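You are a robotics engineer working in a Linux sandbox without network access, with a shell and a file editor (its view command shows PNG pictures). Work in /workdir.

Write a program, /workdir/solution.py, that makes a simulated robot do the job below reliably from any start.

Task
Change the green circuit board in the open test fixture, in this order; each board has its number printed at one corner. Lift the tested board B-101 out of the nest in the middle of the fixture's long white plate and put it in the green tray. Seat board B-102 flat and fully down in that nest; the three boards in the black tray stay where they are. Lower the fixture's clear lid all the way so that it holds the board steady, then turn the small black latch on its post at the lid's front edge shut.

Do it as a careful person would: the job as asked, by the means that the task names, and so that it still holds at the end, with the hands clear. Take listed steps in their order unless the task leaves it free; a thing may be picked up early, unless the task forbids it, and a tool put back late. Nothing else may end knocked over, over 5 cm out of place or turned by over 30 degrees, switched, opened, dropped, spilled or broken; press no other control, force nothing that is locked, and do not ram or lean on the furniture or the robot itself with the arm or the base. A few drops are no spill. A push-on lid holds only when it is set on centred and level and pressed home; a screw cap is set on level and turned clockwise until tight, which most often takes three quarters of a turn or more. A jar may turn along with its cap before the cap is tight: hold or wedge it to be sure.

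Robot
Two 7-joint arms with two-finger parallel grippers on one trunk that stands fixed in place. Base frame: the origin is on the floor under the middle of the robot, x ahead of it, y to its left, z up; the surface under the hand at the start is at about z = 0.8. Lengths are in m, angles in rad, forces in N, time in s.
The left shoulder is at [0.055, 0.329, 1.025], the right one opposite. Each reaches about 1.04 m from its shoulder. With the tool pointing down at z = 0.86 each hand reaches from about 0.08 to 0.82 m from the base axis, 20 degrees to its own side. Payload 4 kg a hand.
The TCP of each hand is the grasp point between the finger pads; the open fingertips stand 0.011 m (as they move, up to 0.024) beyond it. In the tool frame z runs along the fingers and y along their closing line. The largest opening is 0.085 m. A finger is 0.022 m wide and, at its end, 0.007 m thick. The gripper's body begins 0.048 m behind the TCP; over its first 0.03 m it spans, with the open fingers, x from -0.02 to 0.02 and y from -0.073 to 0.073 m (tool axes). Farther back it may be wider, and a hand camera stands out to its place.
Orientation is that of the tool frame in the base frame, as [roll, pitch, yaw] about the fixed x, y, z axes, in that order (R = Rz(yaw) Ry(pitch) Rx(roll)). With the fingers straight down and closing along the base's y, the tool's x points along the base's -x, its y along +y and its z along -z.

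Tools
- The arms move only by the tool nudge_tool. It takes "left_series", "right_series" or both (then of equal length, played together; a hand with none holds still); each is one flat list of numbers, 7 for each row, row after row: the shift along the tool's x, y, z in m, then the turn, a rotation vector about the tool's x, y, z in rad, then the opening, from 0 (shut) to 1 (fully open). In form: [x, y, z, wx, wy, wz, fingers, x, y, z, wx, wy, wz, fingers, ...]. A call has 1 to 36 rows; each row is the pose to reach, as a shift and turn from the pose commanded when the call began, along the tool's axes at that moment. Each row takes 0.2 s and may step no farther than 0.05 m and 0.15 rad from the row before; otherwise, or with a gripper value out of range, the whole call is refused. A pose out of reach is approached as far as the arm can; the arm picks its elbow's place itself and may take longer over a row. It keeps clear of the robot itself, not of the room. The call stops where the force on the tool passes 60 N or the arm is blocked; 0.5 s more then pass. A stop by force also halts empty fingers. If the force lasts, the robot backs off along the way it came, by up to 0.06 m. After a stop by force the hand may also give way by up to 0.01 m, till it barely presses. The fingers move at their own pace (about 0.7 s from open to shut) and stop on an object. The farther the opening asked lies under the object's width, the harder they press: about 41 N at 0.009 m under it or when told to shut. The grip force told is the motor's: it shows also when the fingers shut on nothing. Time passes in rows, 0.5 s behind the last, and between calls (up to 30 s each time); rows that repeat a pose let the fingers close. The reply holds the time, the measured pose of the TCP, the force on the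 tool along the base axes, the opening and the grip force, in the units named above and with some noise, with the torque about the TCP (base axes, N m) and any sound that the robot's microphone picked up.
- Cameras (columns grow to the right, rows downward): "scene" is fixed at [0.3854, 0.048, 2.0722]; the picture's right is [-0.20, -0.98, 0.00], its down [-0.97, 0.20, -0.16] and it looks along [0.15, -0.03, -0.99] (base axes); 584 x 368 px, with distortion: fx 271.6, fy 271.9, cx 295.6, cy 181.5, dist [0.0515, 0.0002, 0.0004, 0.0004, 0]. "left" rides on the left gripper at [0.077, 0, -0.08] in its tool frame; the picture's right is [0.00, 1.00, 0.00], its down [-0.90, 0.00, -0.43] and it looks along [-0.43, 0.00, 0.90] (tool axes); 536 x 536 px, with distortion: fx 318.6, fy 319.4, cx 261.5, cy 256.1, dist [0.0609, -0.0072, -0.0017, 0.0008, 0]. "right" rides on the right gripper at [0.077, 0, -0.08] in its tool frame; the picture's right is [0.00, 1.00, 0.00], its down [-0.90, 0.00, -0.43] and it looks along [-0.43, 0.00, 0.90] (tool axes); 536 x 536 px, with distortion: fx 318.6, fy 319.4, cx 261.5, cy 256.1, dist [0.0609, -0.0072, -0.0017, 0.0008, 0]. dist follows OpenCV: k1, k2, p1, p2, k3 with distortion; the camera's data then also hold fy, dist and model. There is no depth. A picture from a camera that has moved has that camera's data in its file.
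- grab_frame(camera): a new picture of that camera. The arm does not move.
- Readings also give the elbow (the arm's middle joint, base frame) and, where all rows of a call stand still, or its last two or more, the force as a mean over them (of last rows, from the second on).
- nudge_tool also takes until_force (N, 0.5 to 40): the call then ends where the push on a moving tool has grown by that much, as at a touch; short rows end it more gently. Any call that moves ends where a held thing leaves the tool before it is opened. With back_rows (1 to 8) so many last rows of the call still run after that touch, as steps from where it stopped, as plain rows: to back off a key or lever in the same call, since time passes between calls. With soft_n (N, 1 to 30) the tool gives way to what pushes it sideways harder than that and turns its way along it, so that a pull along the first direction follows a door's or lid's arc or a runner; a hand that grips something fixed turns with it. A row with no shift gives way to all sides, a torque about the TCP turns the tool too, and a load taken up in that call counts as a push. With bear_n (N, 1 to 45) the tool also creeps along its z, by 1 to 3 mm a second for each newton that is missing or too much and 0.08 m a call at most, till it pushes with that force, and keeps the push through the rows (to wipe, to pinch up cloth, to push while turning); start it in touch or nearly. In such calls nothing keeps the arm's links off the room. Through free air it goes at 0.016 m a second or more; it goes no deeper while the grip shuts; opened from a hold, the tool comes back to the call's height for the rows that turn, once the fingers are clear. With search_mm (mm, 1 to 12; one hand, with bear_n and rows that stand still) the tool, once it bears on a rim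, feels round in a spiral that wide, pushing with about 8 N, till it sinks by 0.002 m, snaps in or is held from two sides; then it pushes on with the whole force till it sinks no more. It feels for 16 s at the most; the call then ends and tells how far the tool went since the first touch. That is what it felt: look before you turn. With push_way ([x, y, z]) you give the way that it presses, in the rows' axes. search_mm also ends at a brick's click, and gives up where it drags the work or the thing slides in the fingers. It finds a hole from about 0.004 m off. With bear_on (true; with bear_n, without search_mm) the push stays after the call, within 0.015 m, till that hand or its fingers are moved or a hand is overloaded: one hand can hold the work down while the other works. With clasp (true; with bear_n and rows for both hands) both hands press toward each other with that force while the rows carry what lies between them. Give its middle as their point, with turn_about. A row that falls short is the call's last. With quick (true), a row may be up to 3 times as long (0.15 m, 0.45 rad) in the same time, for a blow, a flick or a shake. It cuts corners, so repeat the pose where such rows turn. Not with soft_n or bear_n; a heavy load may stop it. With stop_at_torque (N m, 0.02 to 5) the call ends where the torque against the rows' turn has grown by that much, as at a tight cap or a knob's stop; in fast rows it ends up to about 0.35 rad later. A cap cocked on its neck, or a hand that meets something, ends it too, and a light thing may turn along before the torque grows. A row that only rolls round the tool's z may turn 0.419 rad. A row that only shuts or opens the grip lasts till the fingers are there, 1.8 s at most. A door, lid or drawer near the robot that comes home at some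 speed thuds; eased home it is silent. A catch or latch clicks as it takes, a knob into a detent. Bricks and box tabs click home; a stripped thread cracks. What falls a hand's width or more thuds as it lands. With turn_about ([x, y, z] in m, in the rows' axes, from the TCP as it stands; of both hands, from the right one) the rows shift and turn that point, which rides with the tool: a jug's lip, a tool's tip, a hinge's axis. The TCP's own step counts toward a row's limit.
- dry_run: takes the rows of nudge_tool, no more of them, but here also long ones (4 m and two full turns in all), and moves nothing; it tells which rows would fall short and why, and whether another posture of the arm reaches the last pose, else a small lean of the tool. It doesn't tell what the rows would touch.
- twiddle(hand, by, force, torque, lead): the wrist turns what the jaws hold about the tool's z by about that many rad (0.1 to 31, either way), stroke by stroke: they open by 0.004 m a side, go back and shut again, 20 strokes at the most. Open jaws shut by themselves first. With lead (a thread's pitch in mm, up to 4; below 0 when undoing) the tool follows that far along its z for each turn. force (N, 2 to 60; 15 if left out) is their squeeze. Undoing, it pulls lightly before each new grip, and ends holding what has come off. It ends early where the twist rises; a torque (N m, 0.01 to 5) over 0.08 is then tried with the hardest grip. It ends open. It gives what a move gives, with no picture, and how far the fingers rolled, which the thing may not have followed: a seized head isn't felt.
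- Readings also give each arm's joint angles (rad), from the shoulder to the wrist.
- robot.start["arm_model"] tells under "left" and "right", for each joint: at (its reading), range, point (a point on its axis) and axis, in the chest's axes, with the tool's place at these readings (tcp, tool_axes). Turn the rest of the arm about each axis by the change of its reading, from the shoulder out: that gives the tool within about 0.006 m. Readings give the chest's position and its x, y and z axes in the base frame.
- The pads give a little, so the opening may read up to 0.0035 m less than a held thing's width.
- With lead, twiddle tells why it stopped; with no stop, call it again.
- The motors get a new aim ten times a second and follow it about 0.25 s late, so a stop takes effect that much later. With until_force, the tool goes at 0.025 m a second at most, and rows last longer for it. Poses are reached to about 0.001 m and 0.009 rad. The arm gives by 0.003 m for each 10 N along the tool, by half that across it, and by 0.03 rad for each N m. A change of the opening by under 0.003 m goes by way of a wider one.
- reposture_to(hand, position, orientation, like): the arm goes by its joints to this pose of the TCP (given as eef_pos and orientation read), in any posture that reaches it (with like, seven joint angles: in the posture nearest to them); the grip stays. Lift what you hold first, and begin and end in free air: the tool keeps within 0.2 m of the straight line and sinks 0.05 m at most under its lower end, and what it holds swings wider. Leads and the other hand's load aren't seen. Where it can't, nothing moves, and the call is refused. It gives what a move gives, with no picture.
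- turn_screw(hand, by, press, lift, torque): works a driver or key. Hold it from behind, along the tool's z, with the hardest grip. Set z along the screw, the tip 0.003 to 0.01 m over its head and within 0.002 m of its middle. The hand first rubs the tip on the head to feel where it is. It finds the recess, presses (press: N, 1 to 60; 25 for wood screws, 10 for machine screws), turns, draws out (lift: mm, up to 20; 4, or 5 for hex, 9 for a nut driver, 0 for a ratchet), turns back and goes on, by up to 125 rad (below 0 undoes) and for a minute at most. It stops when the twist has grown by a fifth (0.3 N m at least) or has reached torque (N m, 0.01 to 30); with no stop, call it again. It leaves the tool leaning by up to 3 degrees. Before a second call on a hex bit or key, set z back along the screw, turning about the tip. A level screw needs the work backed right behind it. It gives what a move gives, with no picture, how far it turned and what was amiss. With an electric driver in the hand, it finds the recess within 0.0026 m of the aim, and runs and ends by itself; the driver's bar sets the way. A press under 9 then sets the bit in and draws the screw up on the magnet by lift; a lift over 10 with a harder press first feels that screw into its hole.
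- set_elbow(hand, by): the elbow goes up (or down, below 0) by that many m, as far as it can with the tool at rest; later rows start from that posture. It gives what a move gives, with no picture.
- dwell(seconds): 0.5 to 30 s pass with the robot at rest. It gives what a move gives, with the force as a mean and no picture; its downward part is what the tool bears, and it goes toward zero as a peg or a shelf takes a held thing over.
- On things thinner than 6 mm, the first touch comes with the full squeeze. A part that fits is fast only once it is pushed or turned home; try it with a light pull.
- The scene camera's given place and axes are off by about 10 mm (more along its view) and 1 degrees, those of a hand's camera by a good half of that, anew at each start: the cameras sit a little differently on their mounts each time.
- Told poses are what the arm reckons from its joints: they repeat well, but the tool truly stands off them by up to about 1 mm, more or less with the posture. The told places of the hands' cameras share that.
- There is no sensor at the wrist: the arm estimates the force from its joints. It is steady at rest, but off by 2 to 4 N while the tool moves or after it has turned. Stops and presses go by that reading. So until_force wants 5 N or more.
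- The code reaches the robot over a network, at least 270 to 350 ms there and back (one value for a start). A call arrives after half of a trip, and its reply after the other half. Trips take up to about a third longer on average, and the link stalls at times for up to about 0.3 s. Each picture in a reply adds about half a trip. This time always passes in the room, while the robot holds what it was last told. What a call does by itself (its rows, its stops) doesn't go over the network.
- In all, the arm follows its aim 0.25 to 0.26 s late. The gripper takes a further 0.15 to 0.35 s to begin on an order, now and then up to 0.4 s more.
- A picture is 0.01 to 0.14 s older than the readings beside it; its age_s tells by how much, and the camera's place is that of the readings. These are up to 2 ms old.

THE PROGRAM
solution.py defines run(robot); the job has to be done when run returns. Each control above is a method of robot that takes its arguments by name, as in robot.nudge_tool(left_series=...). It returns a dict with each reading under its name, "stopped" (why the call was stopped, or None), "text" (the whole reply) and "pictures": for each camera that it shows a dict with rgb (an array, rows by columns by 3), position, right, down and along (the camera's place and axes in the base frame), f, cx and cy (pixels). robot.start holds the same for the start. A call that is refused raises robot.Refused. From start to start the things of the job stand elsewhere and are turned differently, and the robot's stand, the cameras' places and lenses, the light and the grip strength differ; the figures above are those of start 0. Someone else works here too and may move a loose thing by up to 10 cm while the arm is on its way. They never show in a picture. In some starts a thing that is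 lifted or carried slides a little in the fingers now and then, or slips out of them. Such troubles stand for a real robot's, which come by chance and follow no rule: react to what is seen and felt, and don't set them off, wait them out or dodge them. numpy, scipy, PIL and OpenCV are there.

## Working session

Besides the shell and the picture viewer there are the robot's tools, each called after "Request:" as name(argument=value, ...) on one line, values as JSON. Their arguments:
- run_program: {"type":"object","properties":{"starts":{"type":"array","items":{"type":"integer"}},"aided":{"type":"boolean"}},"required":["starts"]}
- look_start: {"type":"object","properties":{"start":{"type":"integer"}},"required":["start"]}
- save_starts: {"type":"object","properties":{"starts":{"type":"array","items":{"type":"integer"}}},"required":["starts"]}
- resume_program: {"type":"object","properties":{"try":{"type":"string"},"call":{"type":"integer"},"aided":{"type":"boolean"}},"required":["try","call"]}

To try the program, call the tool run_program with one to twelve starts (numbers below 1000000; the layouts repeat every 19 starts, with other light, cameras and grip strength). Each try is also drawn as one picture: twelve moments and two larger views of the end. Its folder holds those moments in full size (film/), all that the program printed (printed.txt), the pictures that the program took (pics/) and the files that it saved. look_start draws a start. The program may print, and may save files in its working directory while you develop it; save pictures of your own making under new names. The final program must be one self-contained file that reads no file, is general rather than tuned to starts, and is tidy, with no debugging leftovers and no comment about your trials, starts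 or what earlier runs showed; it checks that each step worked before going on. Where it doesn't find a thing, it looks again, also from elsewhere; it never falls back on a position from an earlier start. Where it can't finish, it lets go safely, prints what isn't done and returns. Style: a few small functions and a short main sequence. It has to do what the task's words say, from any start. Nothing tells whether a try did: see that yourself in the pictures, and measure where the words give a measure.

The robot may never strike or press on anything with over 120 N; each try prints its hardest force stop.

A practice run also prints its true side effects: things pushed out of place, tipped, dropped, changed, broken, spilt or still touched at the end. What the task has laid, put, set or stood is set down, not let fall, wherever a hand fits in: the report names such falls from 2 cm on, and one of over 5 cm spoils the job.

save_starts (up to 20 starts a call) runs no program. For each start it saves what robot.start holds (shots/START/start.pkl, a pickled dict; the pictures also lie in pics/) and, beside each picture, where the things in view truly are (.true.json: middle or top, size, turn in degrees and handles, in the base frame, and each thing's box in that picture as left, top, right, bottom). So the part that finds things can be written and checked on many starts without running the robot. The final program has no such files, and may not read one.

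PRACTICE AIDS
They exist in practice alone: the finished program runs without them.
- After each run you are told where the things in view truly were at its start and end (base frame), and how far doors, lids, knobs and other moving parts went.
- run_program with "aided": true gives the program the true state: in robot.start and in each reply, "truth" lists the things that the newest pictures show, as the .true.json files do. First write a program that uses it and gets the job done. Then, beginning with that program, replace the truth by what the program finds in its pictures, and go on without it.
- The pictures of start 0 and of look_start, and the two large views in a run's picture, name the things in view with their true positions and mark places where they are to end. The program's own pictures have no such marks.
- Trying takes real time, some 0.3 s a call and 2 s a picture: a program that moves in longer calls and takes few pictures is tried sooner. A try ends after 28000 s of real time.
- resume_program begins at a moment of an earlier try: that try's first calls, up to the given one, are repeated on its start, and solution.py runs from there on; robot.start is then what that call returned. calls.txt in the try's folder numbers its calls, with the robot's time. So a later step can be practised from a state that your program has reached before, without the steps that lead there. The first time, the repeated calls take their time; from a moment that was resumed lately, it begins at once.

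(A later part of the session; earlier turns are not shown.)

View /workdir/pics/ma.png

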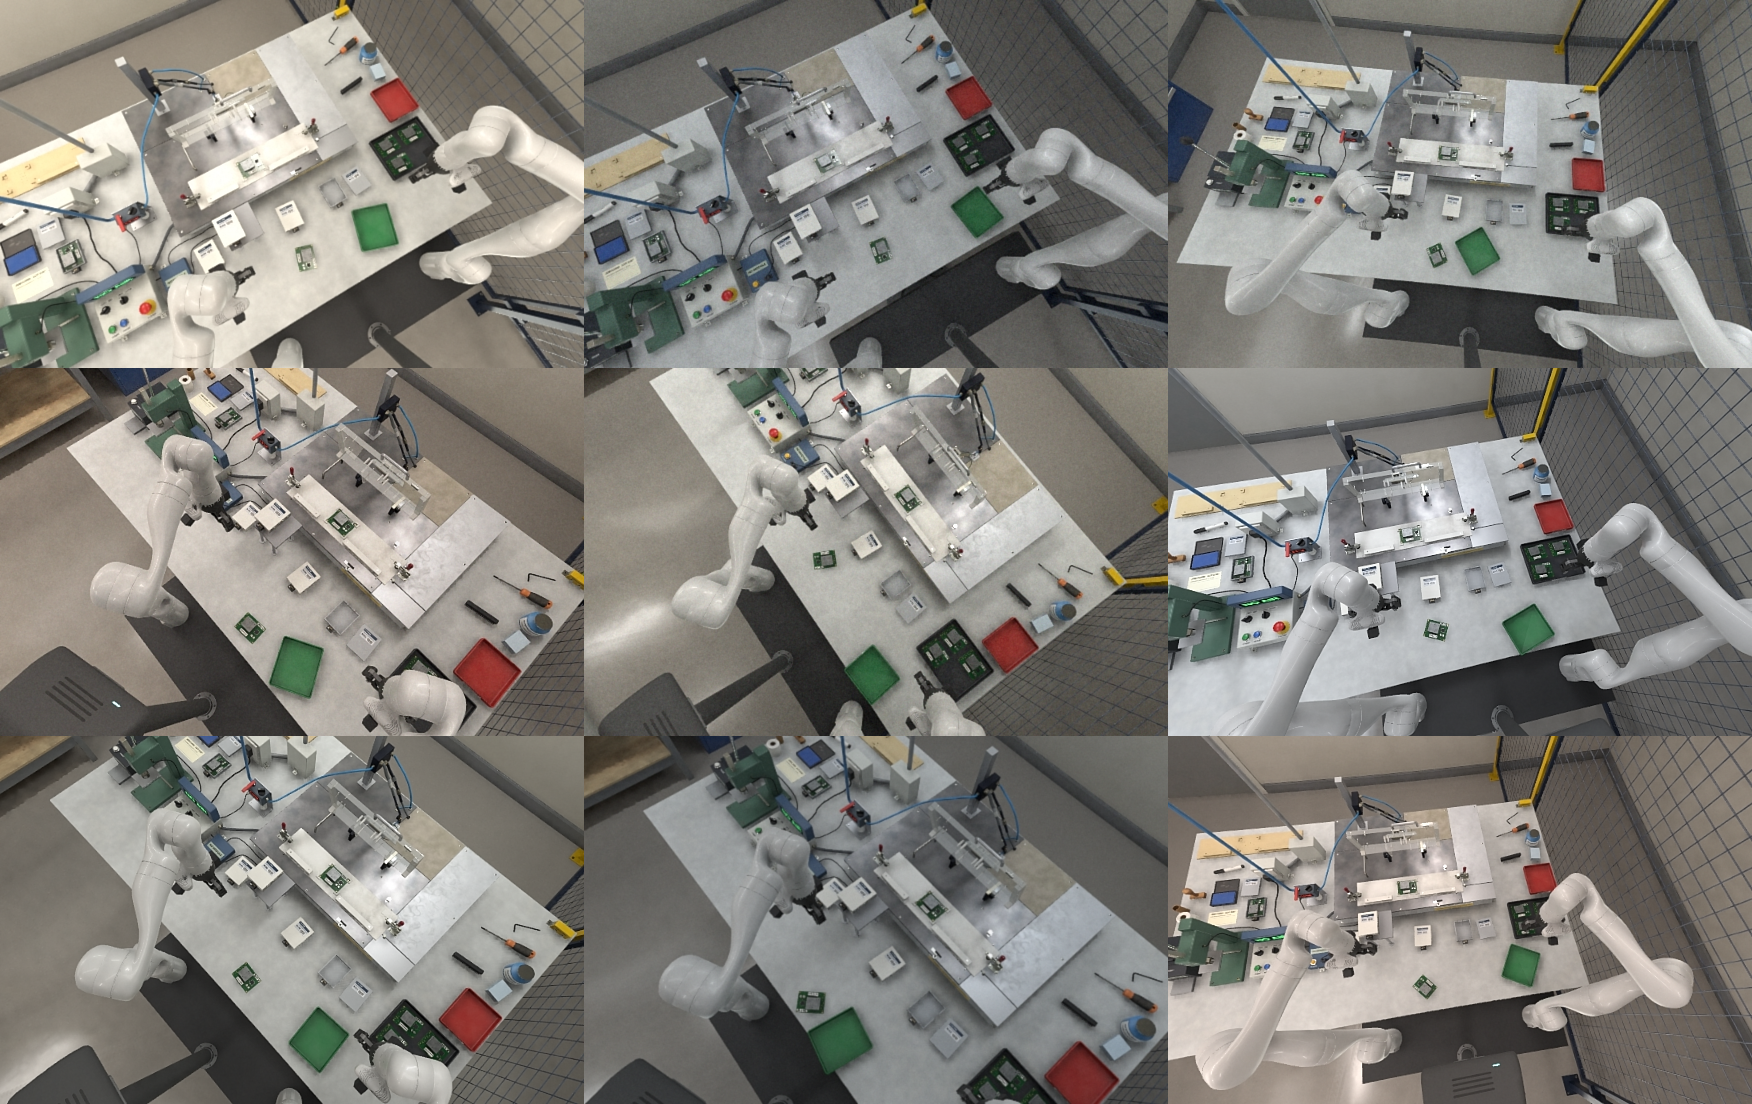

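View /workdir/pics/mb.png

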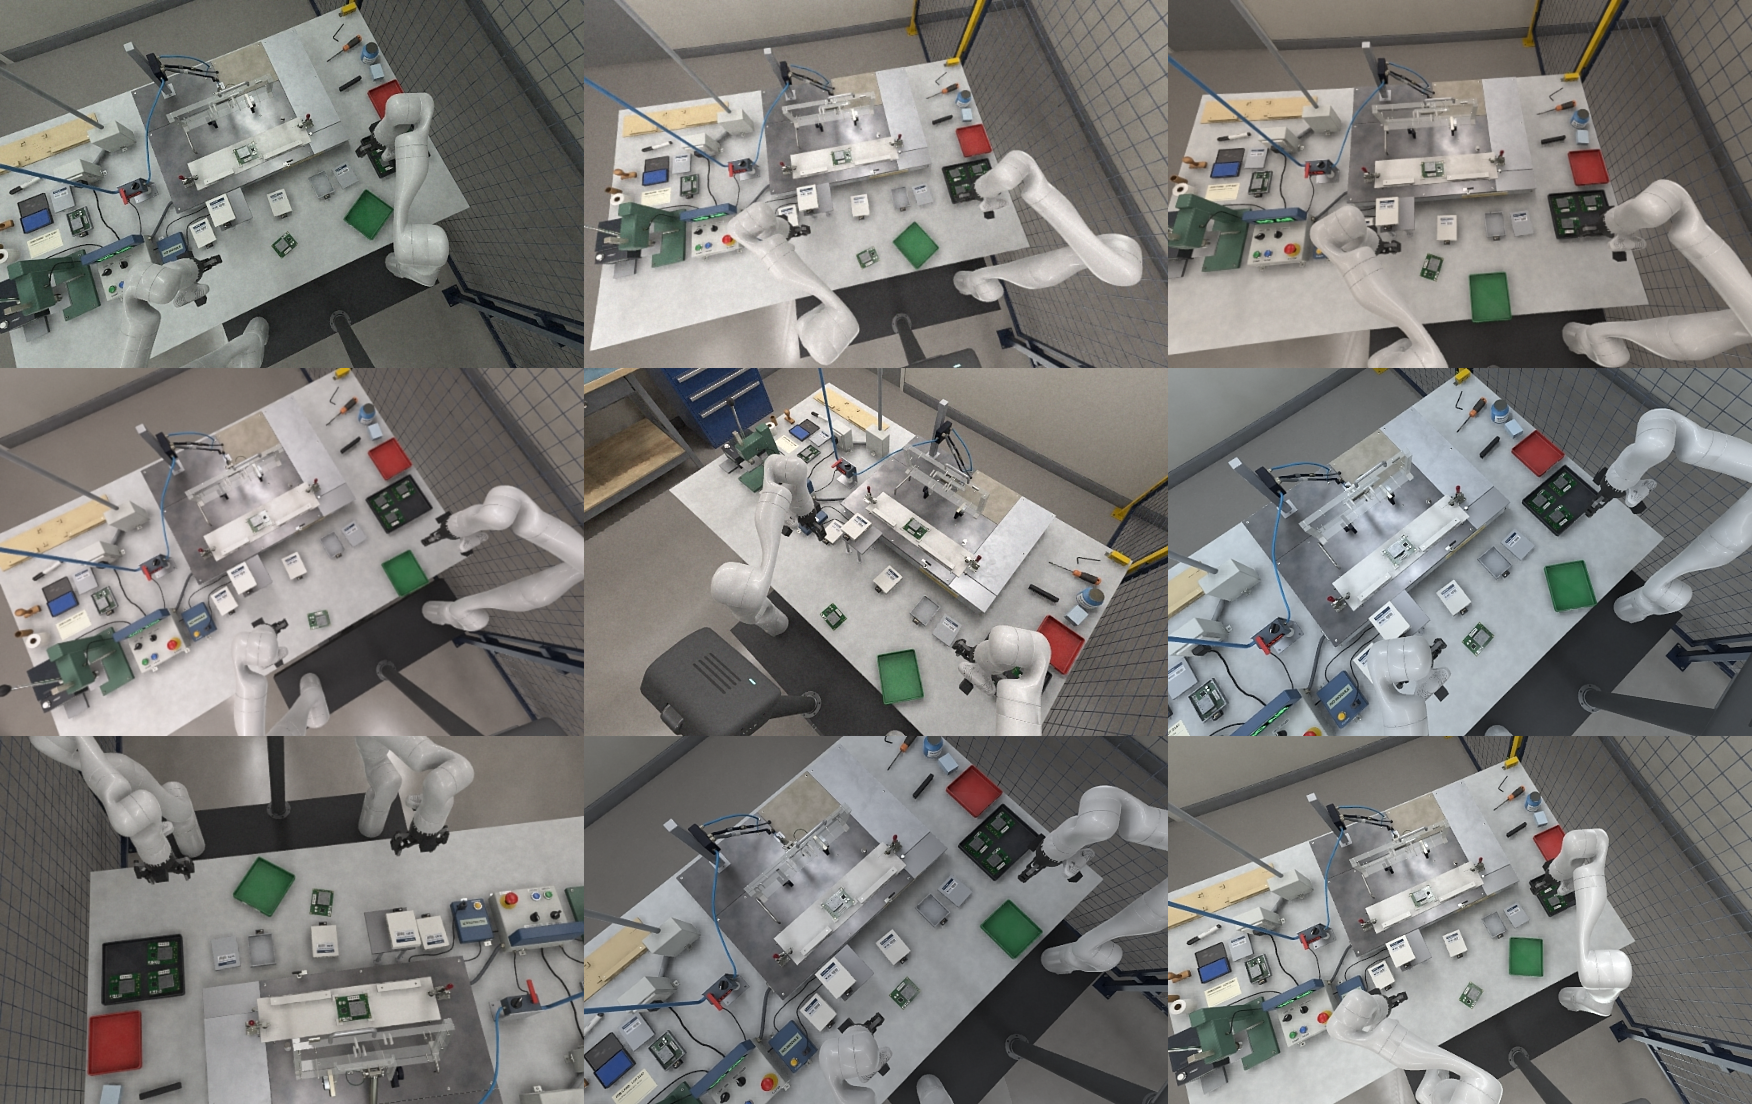

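```bash
cd /workdir; cat > lib0.py <<'E'
import numpy as np, pickle
from scipy.spatial.transform import Rotation as Rot
DOWN=np.diag([-1.,1.,-1.])
def ori(yaw=0,pitch=0,roll=0):
    """pitch>0: fingers lean forward (deg)"""
    return Rot.from_euler('z',yaw,degrees=True).as_matrix()@Rot.from_euler('y',-pitch,degrees=True).as_matrix()@DOWN@Rot.from_euler('z',roll,degrees=True).as_matrix()
class Hand:
    def __init__(s,robot,side):
        s.robot,s.side=robot,side; s.take(robot.start); s.grip=min(1.0,s.gap/0.085)
    def take(s,r):
        s.r=r; s.p=np.array(r[s.side+'_eef_pos']); s.R=Rot.from_euler('xyz',r[s.side+'_orientation']).as_matrix()
        s.gap=r[s.side+'_finger_gap']; s.f=np.array(r[s.side+'_contact_force'])
    def rows(s,poses,step=0.04,turn=0.12):
        out=[];p0,R0=s.p,s.R
        for p,R,g in poses:
            w=Rot.from_matrix(R0.T@R).as_rotvec()
            n=max(1,int(np.ceil(max(np.linalg.norm(p-p0)/step,np.linalg.norm(w)/turn))))
            for k in range(1,n+1):
                out.append((p0+(p-p0)*k/n,R0@Rot.from_rotvec(w*k/n).as_matrix(),g))
            p0,R0=p,R
        return out
    def path(s,poses,step=0.04,turn=0.12,verbose=True,**kw):
        poses=[(np.array(p,float),R,g) for p,R,g in poses]
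        rows=s.rows(poses,step,turn)
        while rows:
            ch,rows=rows[:36],rows[36:]
            ser=[]
            for p,R,g in ch: ser+=[*(s.R.T@(p-s.p)),*Rot.from_matrix(s.R.T@R).as_rotvec(),g]
            r=s.robot.nudge_tool(**{s.side+'_series':[float(x) for x in ser]},**kw); s.take(r); s.grip=ch[-1][2]
            if r['stopped']: break
        if verbose: print(s.side,'to',np.round(poses[-1][0],4),'at',s.p,'rot err',np.round(Rot.from_matrix(poses[-1][1]@s.R.T).as_rotvec(),3),'F',s.f,'gap',s.gap,'stop',r['stopped'],'t',r['clock'],'q',r[s.side+'_joint angles'],'pics',list(r.get('pictures',{})))
        return r
    def go(s,p=None,R=None,g=None,**kw):
        return s.path([(s.p if p is None else p,s.R if R is None else R,s.grip if g is None else g)],**kw)
    def look(s,name=None,cam=None):
        r=s.robot.grab_frame(camera=cam or s.side)
        pic=r['pictures'][cam or s.side]
        if name: pickle.dump((pic,s.p,s.R),open(name+'.pkl','wb'))
        return pic
E
cat > ex1.py <<'E'
def run(robot):
    L=Hand(robot,'left');Rr=Hand(robot,'right')
    r=L.go([0.45,0.127,1.13],ori(0,30)); print(r['text']); L.look('a0')
    L.go([0.60,0.10,1.15],ori(0,70)); L.look('a1')
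    L.go([0.72,0.07,1.22],ori(0,65)); L.look('a2')
    L.go([0.62,0.127,1.10],ori(0,10)); L.look('a3')
    L.go([0.71,0.127,1.01],ori(0,0)); L.look('a4')
    L.go([0.742,0.127,0.96],ori(0,0)); L.look('a5')
    L.go([0.66,0.127,0.96],ori(0,35)); L.look('a6')
    L.go([0.62,0.127,1.05],ori(0,10))
    L.go([0.60,-0.015,1.0],ori(0,10)); L.look('a7')
    L.go([0.57,-0.015,0.95],ori(0,40)); L.look('a8')
    L.go([0.45,0.1,1.1],ori(0,0))
    L.go([0.30,0.111,0.92],ori(0,-15)); L.look('a9')
    L.go([0.30,0.111,0.86],ori(0,0)); L.look('a10')
    L.go([0.40,0.3,1.15],ori(0,0))
    Rr.go([0.65,-0.25,1.15],ori(45,60)); Rr.look('b0')
    Rr.go([0.80,-0.25,1.10],ori(80,60)); Rr.look('b1')
    Rr.go([0.65,-0.15,1.00],ori(60,45)); Rr.look('b2')
E
cat lib0.py ex1.py > solution.py
```

```text
(no output)
```

Request:
run_program(starts=[0])

```text
start 0: the program ran to its end; ended at 41 s after 31 calls; force stops 0; side effects: none; picture: runs/002_start0/film.png
truly, at the start (base frame, m): circuit board middle [0.742, 0.127, 0.909], turned 90.0 degrees; green tray top [0.256, -0.127, 0.803], turned 76.0 degrees; circuit board middle [0.322, 0.111, 0.809], turned 130.0 degrees; board nest top [0.742, 0.127, 0.9], turned 90.0 degrees; acrylic fixture lid middle [0.889, 0.119, 1.099], turned to 72.0 degrees (shut 0.0, open 72.0); lid latch middle [0.627, -0.016, 0.936], turned to 90.0 degrees (shut 0.0, open 90.0); module cover middle [0.548, 0.299, 0.979], turned 90.0 degrees; electronics module middle [0.54, 0.299, 0.971], turned 90.0 degrees; circuit board middle [0.474, -0.435, 0.813], turned 87.0 degrees; module cover middle [0.52, 0.435, 0.818], turned 93.0 degrees; grey case cover middle [0.5, -0.235, 0.806], turned 94.0 degrees; programming plug middle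 [0.45, 0.545, 0.847], turned 90.0 degrees; electronics module middle [0.512, 0.435, 0.81], turned 93.0 degrees; circuit board middle [0.567, -0.435, 0.813], turned 93.0 degrees; board tray middle [0.52, -0.495, 0.811], turned 90.0 degrees; programming lead middle [0.572, 0.473, 0.813]
truly, at the end (base frame, m): circuit board middle [0.742, 0.127, 0.909], turned 90.0 degrees; green tray top [0.256, -0.127, 0.803], turned 76.0 degrees; circuit board middle [0.322, 0.111, 0.809], turned 130.0 degrees; board nest top [0.742, 0.127, 0.9], turned 90.0 degrees; acrylic fixture lid middle [0.889, 0.119, 1.099], turned to 72.0 degrees (shut 0.0, open 72.0); lid latch middle [0.627, -0.016, 0.936], turned to 90.0 degrees (shut 0.0, open 90.0); tray-side clamp lever middle [0.76, -0.165, 0.955], turned to -0.0 degrees (shut 0.0, open 58.0); module cover middle [0.548, 0.299, 0.979], turned 90.0 degrees; electronics module middle [0.54, 0.299, 0.971], turned 90.0 degrees; tray-side clamp arm middle [0.76, -0.144, 0.915], turned to 0.0 degrees (shut 0.0, open 90.0); grey case cover middle [0.5, -0.235, 0.806], turned 94.0 degrees; module cover middle [0.52, 0.435, 0.818], turned 93.0 degrees; grey module case middle [0.497, -0.12, 0.807], turned 90.0 degrees; circuit board middle [0.567, -0.435, 0.813], turned 93.0 degrees; electronics module middle [0.512, 0.435, 0.81], turned 93.0 degrees; console-side clamp lever middle [0.73, 0.393, 0.955], turned to -0.0 degrees (shut 0.0, open 58.0)
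truly, parts that move: acrylic fixture lid turns from 0 (shut) to 72 (open) degrees: 72 at the start, 72 to 72 on the way, 72 at the end; lid latch turns from 0 (shut) to 90 (open) degrees: 90 at the start, 90 to 90 on the way, 90 at the end; sprung pressure fingers slides from 0 (shut) to 3 (open) mm: -0 at the start, -0 to -0 on the way, -0 at the end; tray-side clamp lever turns from 0 (shut) to 58 (open) degrees: -0 at the start, -0 to -0 on the way, -0 at the end; console-side clamp lever turns from 0 (shut) to 58 (open) degrees: -0 at the start, -0 to -0 on the way, -0 at the end; air cylinder barrel turns from 0 (shut) to -40 (open) degrees: -34.5 at the start, -34.5 to -34.5 on the way, -34.5 at the end; tray-side clamp arm turns from 0 (shut) to 90 (open) degrees: 0 at the start, 0 to 0 on the way, 0 at the end; console-side clamp arm turns from 0 (shut) to 90 (open) degrees: 0 at the start, 0 to 0 on the way, 0 at the end
.0514] rot err [0.002 0.09  0.006] F [-0.3  0.2  0.8] gap 0.0851 stop None t 12.4 q [-2.534, -1.136, -1.196, 0.627, -1.609, 2.046, -3.047] pics []
left to [0.742 0.127 0.96 ] at [0.6712 0.1284 1.044 ] rot err [0.002 0.082 0.006] F [ 0.5 -0.5  0.5] gap 0.0851 stop None t 13.9 q [-2.552, -1.143, -1.211, 0.599, -1.616, 2.039, -3.063] pics []
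left to [0.66  0.127 0.96 ] at [0.6597 0.1267 0.9603] rot err [ 0.007  0.003 -0.004] F [-0.7  0.   0.2] gap 0.0851 stop None t 16.2 q [-2.053, -1.386, -1.15, 1.63, -1.695, 1.461, -2.574] pics []
left to [0.62  0.127 1.05 ] at [0.6207 0.1268 1.0495] rot err [-0.002 -0.001  0.005] F [-0.2  0.8  0.8] gap 0.0851 stop None t 18.4 q [-2.288, -1.096, -1.258, 1.028, -1.34, 1.894, -2.836] pics []
left to [ 0.6   -0.015  1.   ] at [0.6049 0.0206 1.0117] rot err [-0.006  0.     0.002] F [-0.1 -0.1  1. ] gap 0.0851 stop None t 20.5 q [-2.175, -1.227, -1.145, 0.958, -1.52, 1.934, -3.06] pics []
left to [ 0.57  -0.015  0.95 ] at [ 0.5703 -0.015   0.9506] rot err [-0.    -0.     0.001] F [0.4 0.1 1.1] gap 0.0851 stop None t 22.8 q [-1.696, -1.524, -1.049, 1.676, -1.635, 1.407, -2.899] pics []
left to [0.45 0.1  1.1 ] at [0.4492 0.1001 1.0986] rot err [ 0.004 -0.004 -0.   ] F [-0.1  0.6 -0.3] gap 0.0851 stop None t 25.9 q [-1.946, -0.88, -1.297, 1.255, -0.944, 1.983, -2.85] pics []
left to [0.3   0.111 0.92 ] at [0.3002 0.11   0.9205] rot err [ 0.     0.006 -0.001] F [ 0.5  0.1 -0.4] gap 0.0851 stop None t 28.7 q [-1.714, -1.073, -1.374, 1.883, -0.911, 1.812, -2.615] pics []
left to [0.3   0.111 0.86 ] at [0.3007 0.1119 0.8599] rot err [-0.004 -0.003 -0.002] F [-0.9 -0.8 -0.1] gap 0.0851 stop None t 30.5 q [-1.543, -1.183, -1.319, 2.142, -1.107, 1.562, -2.552] pics []
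left to [0.4  0.3  1.15] at [0.4003 0.2995 1.1485] rot err [-0.002 -0.002 -0.002] F [-0.3  0.7  0.6] gap 0.0851 stop None t 34.3 q [-2.073, -0.628, -1.203, 1.436, -0.614, 1.894, -2.417] pics []
right to [ 0.65 -0.25  1.15] at [ 0.6507 -0.2501  1.15  ] rot err [-0.001 -0.003 -0.005] F [-3.2  3.6 -0.6] gap 0.0851 stop None t 37.3 q [2.131, -1.216, 1.087, 1.681, 1.192, 0.934, 3.07] pics []
right to [ 0.8  -0.25  1.1 ] at [ 0.6625 -0.2506  1.1457] rot err [-0.002  0.004  0.556] F [-4.3  4.7  0.8] gap 0.0851 stop None t 39.2 q [2.368, -1.494, 0.721, 1.616, 1.506, 1.365, 3.067] pics []
right to [ 0.65 -0.15  1.  ] at [ 0.6613 -0.2369  1.1256] rot err [-0.184  0.132  0.191] F [-1.5  3.7  0.7] gap 0.0851 stop None t 40.9 q [2.423, -1.531, 0.696, 1.628, 1.555, 1.431, 3.054] pics []
```

```bash
cd /workdir; ls runs/002_start0 runs/002_start0/pics; cat runs/002_start0/printed.txt; cat runs/002_start0/calls.txt | head -8 | cut -c1-400
```

```text
runs/002_start0:
a0.pkl
a1.pkl
a10.pkl
a2.pkl
a3.pkl
a4.pkl
a5.pkl
a6.pkl
a7.pkl
a8.pkl
a9.pkl
b0.pkl
b1.pkl
b2.pkl
calls.txt
film
film.png
pics
printed.txt
solution.py

runs/002_start0/pics:
000_left.json
000_left.png
000_right.json
000_right.png
000_scene.json
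000_scene.png
002_left.json
002_left.png
004_left.json
004_left.png
007_left.json
007_left.png
009_left.json
009_left.png
012_left.json
012_left.png
014_left.json
014_left.png
016_left.json
016_left.png
020_left.json
020_left.png
022_left.json
022_left.png
026_left.json
026_left.png
028_left.json
028_left.png
032_right.json
032_right.png
034_right.json
034_right.png
037_right.json
037_right.png
left to [0.45  0.127 1.13 ] at [0.45   0.1267 1.1304] rot err [ 0.003  0.    -0.002] F [-0.1  0.6  1.7] gap 0.0851 stop None t 2.0 q [-1.307, -0.628, -1.166, 1.696, -0.654, 1.182, -2.991] pics []
clock: 2.0
left_eef_pos: [0.45, 0.1267, 1.1304]
left_orientation: [-3.138, 0.524, -3.138]
left_contact_force: [-0.1, 0.6, 1.7]
left_wrist_torque: [0.02, 0.06, 0.09]
left_finger_gap: 0.0851
left_grip_force: 0.1
left_joint angles: [-1.307, -0.628, -1.166, 1.696, -0.654, 1.182, -2.991]
left_elbow: [-0.014, 0.0889, 1.3619]
right_eef_pos: [0.3737, -0.3364, 1.1291]
right_orientation: [-3.14, 0.0, 3.14]
right_contact_force: [-0.4, 0.9, -0.3]
right_wrist_torque: [-0.15, -0.14, 0.01]
right_finger_gap: 0.0851
right_grip_force: 0.0
right_joint angles: [1.819, -0.483, 1.223, 1.621, 0.457, 1.684, 2.559]
right_elbow: [0.1161, -0.5119, 1.4001]
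left joints allow a turn about the tool's z of: [6.283, 0.0]
chest position: [0.0, -0.0001, 1.0249]
chest axes: [[1.0, 0.0, 0.0], [0.0, 1.0, 0.0], [0.0, 0.0, 1.0]]
left to [0.6  0.1  1.15] at [0.5999 0.1003 1.1486] rot err [-0.005 -0.004  0.002] F [ 0.3 -1.5  1.3] gap 0.0851 stop None t 4.7 q [-1.457, -0.532, -1.716, 1.963, -0.991, -0.063, -2.735] pics []
left to [0.72 0.07 1.22] at [0.7198 0.0701 1.2209] rot err [-0.004 -0.001 -0.001] F [-1.  -0.9  2.3] gap 0.0851 stop None t 6.8 q [-1.84, -0.794, -1.573, 1.381, -1.016, 0.585, -2.904] pics []
left to [0.62  0.127 1.1  ] at [0.6203 0.1269 1.0994] rot err [0.006 0.008 0.   ] F [ 0.1  0.  -0.8] gap 0.0851 stop None t 9.6 q [-2.34, -0.808, -1.803, 0.885, -0.857, 1.703, -3.035] pics []
left to [0.71  0.127 1.01 ] at [0.6658 0.1272 1.0514] rot err [0.002 0.09  0.006] F [-0.3  0.2  0.8] gap 0.0851 stop None t 12.4 q [-2.534, -1.136, -1.196, 0.627, -1.609, 2.046, -3.047] pics []
left to [0.742 0.127 0.96 ] at [0.6712 0.1284 1.044 ] rot err [0.002 0.082 0.006] F [ 0.5 -0.5  0.5] gap 0.0851 stop None t 13.9 q [-2.552, -1.143, -1.211, 0.599, -1.616, 2.039, -3.063] pics []
left to [0.66  0.127 0.96 ] at [0.6597 0.1267 0.9603] rot err [ 0.007  0.003 -0.004] F [-0.7  0.   0.2] gap 0.0851 stop None t 16.2 q [-2.053, -1.386, -1.15, 1.63, -1.695, 1.461, -2.574] pics []
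left to [0.62  0.127 1.05 ] at [0.6207 0.1268 1.0495] rot err [-0.002 -0.001  0.005] F [-0.2  0.8  0.8] gap 0.0851 stop None t 18.4 q [-2.288, -1.096, -1.258, 1.028, -1.34, 1.894, -2.836] pics []
left to [ 0.6   -0.015  1.   ] at [0.6049 0.0206 1.0117] rot err [-0.006  0.     0.002] F [-0.1 -0.1  1. ] gap 0.0851 stop None t 20.5 q [-2.175, -1.227, -1.145, 0.958, -1.52, 1.934, -3.06] pics []
left to [ 0.57  -0.015  0.95 ] at [ 0.5703 -0.015   0.9506] rot err [-0.    -0.     0.001] F [0.4 0.1 1.1] gap 0.0851 stop None t 22.8 q [-1.696, -1.524, -1.049, 1.676, -1.635, 1.407, -2.899] pics []
left to [0.45 0.1  1.1 ] at [0.4492 0.1001 1.0986] rot err [ 0.004 -0.004 -0.   ] F [-0.1  0.6 -0.3] gap 0.0851 stop None t 25.9 q [-1.946, -0.88, -1.297, 1.255, -0.944, 1.983, -2.85] pics []
left to [0.3   0.111 0.92 ] at [0.3002 0.11   0.9205] rot err [ 0.     0.006 -0.001] F [ 0.5  0.1 -0.4] gap 0.0851 stop None t 28.7 q [-1.714, -1.073, -1.374, 1.883, -0.911, 1.812, -2.615] pics []
left to [0.3   0.111 0.86 ] at [0.3007 0.1119 0.8599] rot err [-0.004 -0.003 -0.002] F [-0.9 -0.8 -0.1] gap 0.0851 stop None t 30.5 q [-1.543, -1.183, -1.319, 2.142, -1.107, 1.562, -2.552] pics []
left to [0.4  0.3  1.15] at [0.4003 0.2995 1.1485] rot err [-0.002 -0.002 -0.002] F [-0.3  0.7  0.6] gap 0.0851 stop None t 34.3 q [-2.073, -0.628, -1.203, 1.436, -0.614, 1.894, -2.417] pics []
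right to [ 0.65 -0.25  1.15] at [ 0.6507 -0.2501  1.15  ] rot err [-0.001 -0.003 -0.005] F [-3.2  3.6 -0.6] gap 0.0851 stop None t 37.3 q [2.131, -1.216, 1.087, 1.681, 1.192, 0.934, 3.07] pics []
right to [ 0.8  -0.25  1.1 ] at [ 0.6625 -0.2506  1.1457] rot err [-0.002  0.004  0.556] F [-4.3  4.7  0.8] gap 0.0851 stop None t 39.2 q [2.368, -1.494, 0.721, 1.616, 1.506, 1.365, 3.067] pics []
right to [ 0.65 -0.15  1.  ] at [ 0.6613 -0.2369  1.1256] rot err [-0.184  0.132  0.191] F [-1.5  3.7  0.7] gap 0.0851 stop None t 40.9 q [2.423, -1.531, 0.696, 1.628, 1.555, 1.431, 3.054] pics []
1 2.0 s nudge_tool
2 2.4 s grab_frame
3 4.7 s nudge_tool
4 5.0 s grab_frame
5 6.8 s nudge_tool
6 7.1 s grab_frame
7 9.6 s nudge_tool
8 9.9 s grab_frame
```

```bash
cd /workdir; cat > mont.py <<'E'
import sys,pickle
from PIL import Image, ImageDraw
def load(f):
    return Image.fromarray(pickle.load(open(f,'rb'))[0]['rgb']) if f.endswith('.pkl') else Image.open(f).convert('RGB')
out,cols,sc=sys.argv[1],int(sys.argv[2]),float(sys.argv[3]); fs=sys.argv[4:]
ims=[load(f) for f in fs]
W=int(max(i.width for i in ims)*sc);H=int(max(i.height for i in ims)*sc)
m=Image.new('RGB',(W*cols,H*((len(ims)+cols-1)//cols)))
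for k,(i,f) in enumerate(zip(ims,fs)):
    i=i.resize((int(i.width*sc),int(i.height*sc)),Image.LANCZOS); ImageDraw.Draw(i).text((3,3),'/'.join(f.split('/')[-3:])[-40:],fill=(255,0,255))
    m.paste(i,((k%cols)*W,(k//cols)*H))
m.save(out)
E
cd runs/002_start0; python3 ../../mont.py ../../pics/m1.png 2 1.6 a0.pkl a1.pkl a2.pkl a6.pkl;  python3 ../../mont.py ../../pics/m2.png 2 1.6 a4.pkl a8.pkl a9.pkl b1.pkl
```

```text
(no output)
```

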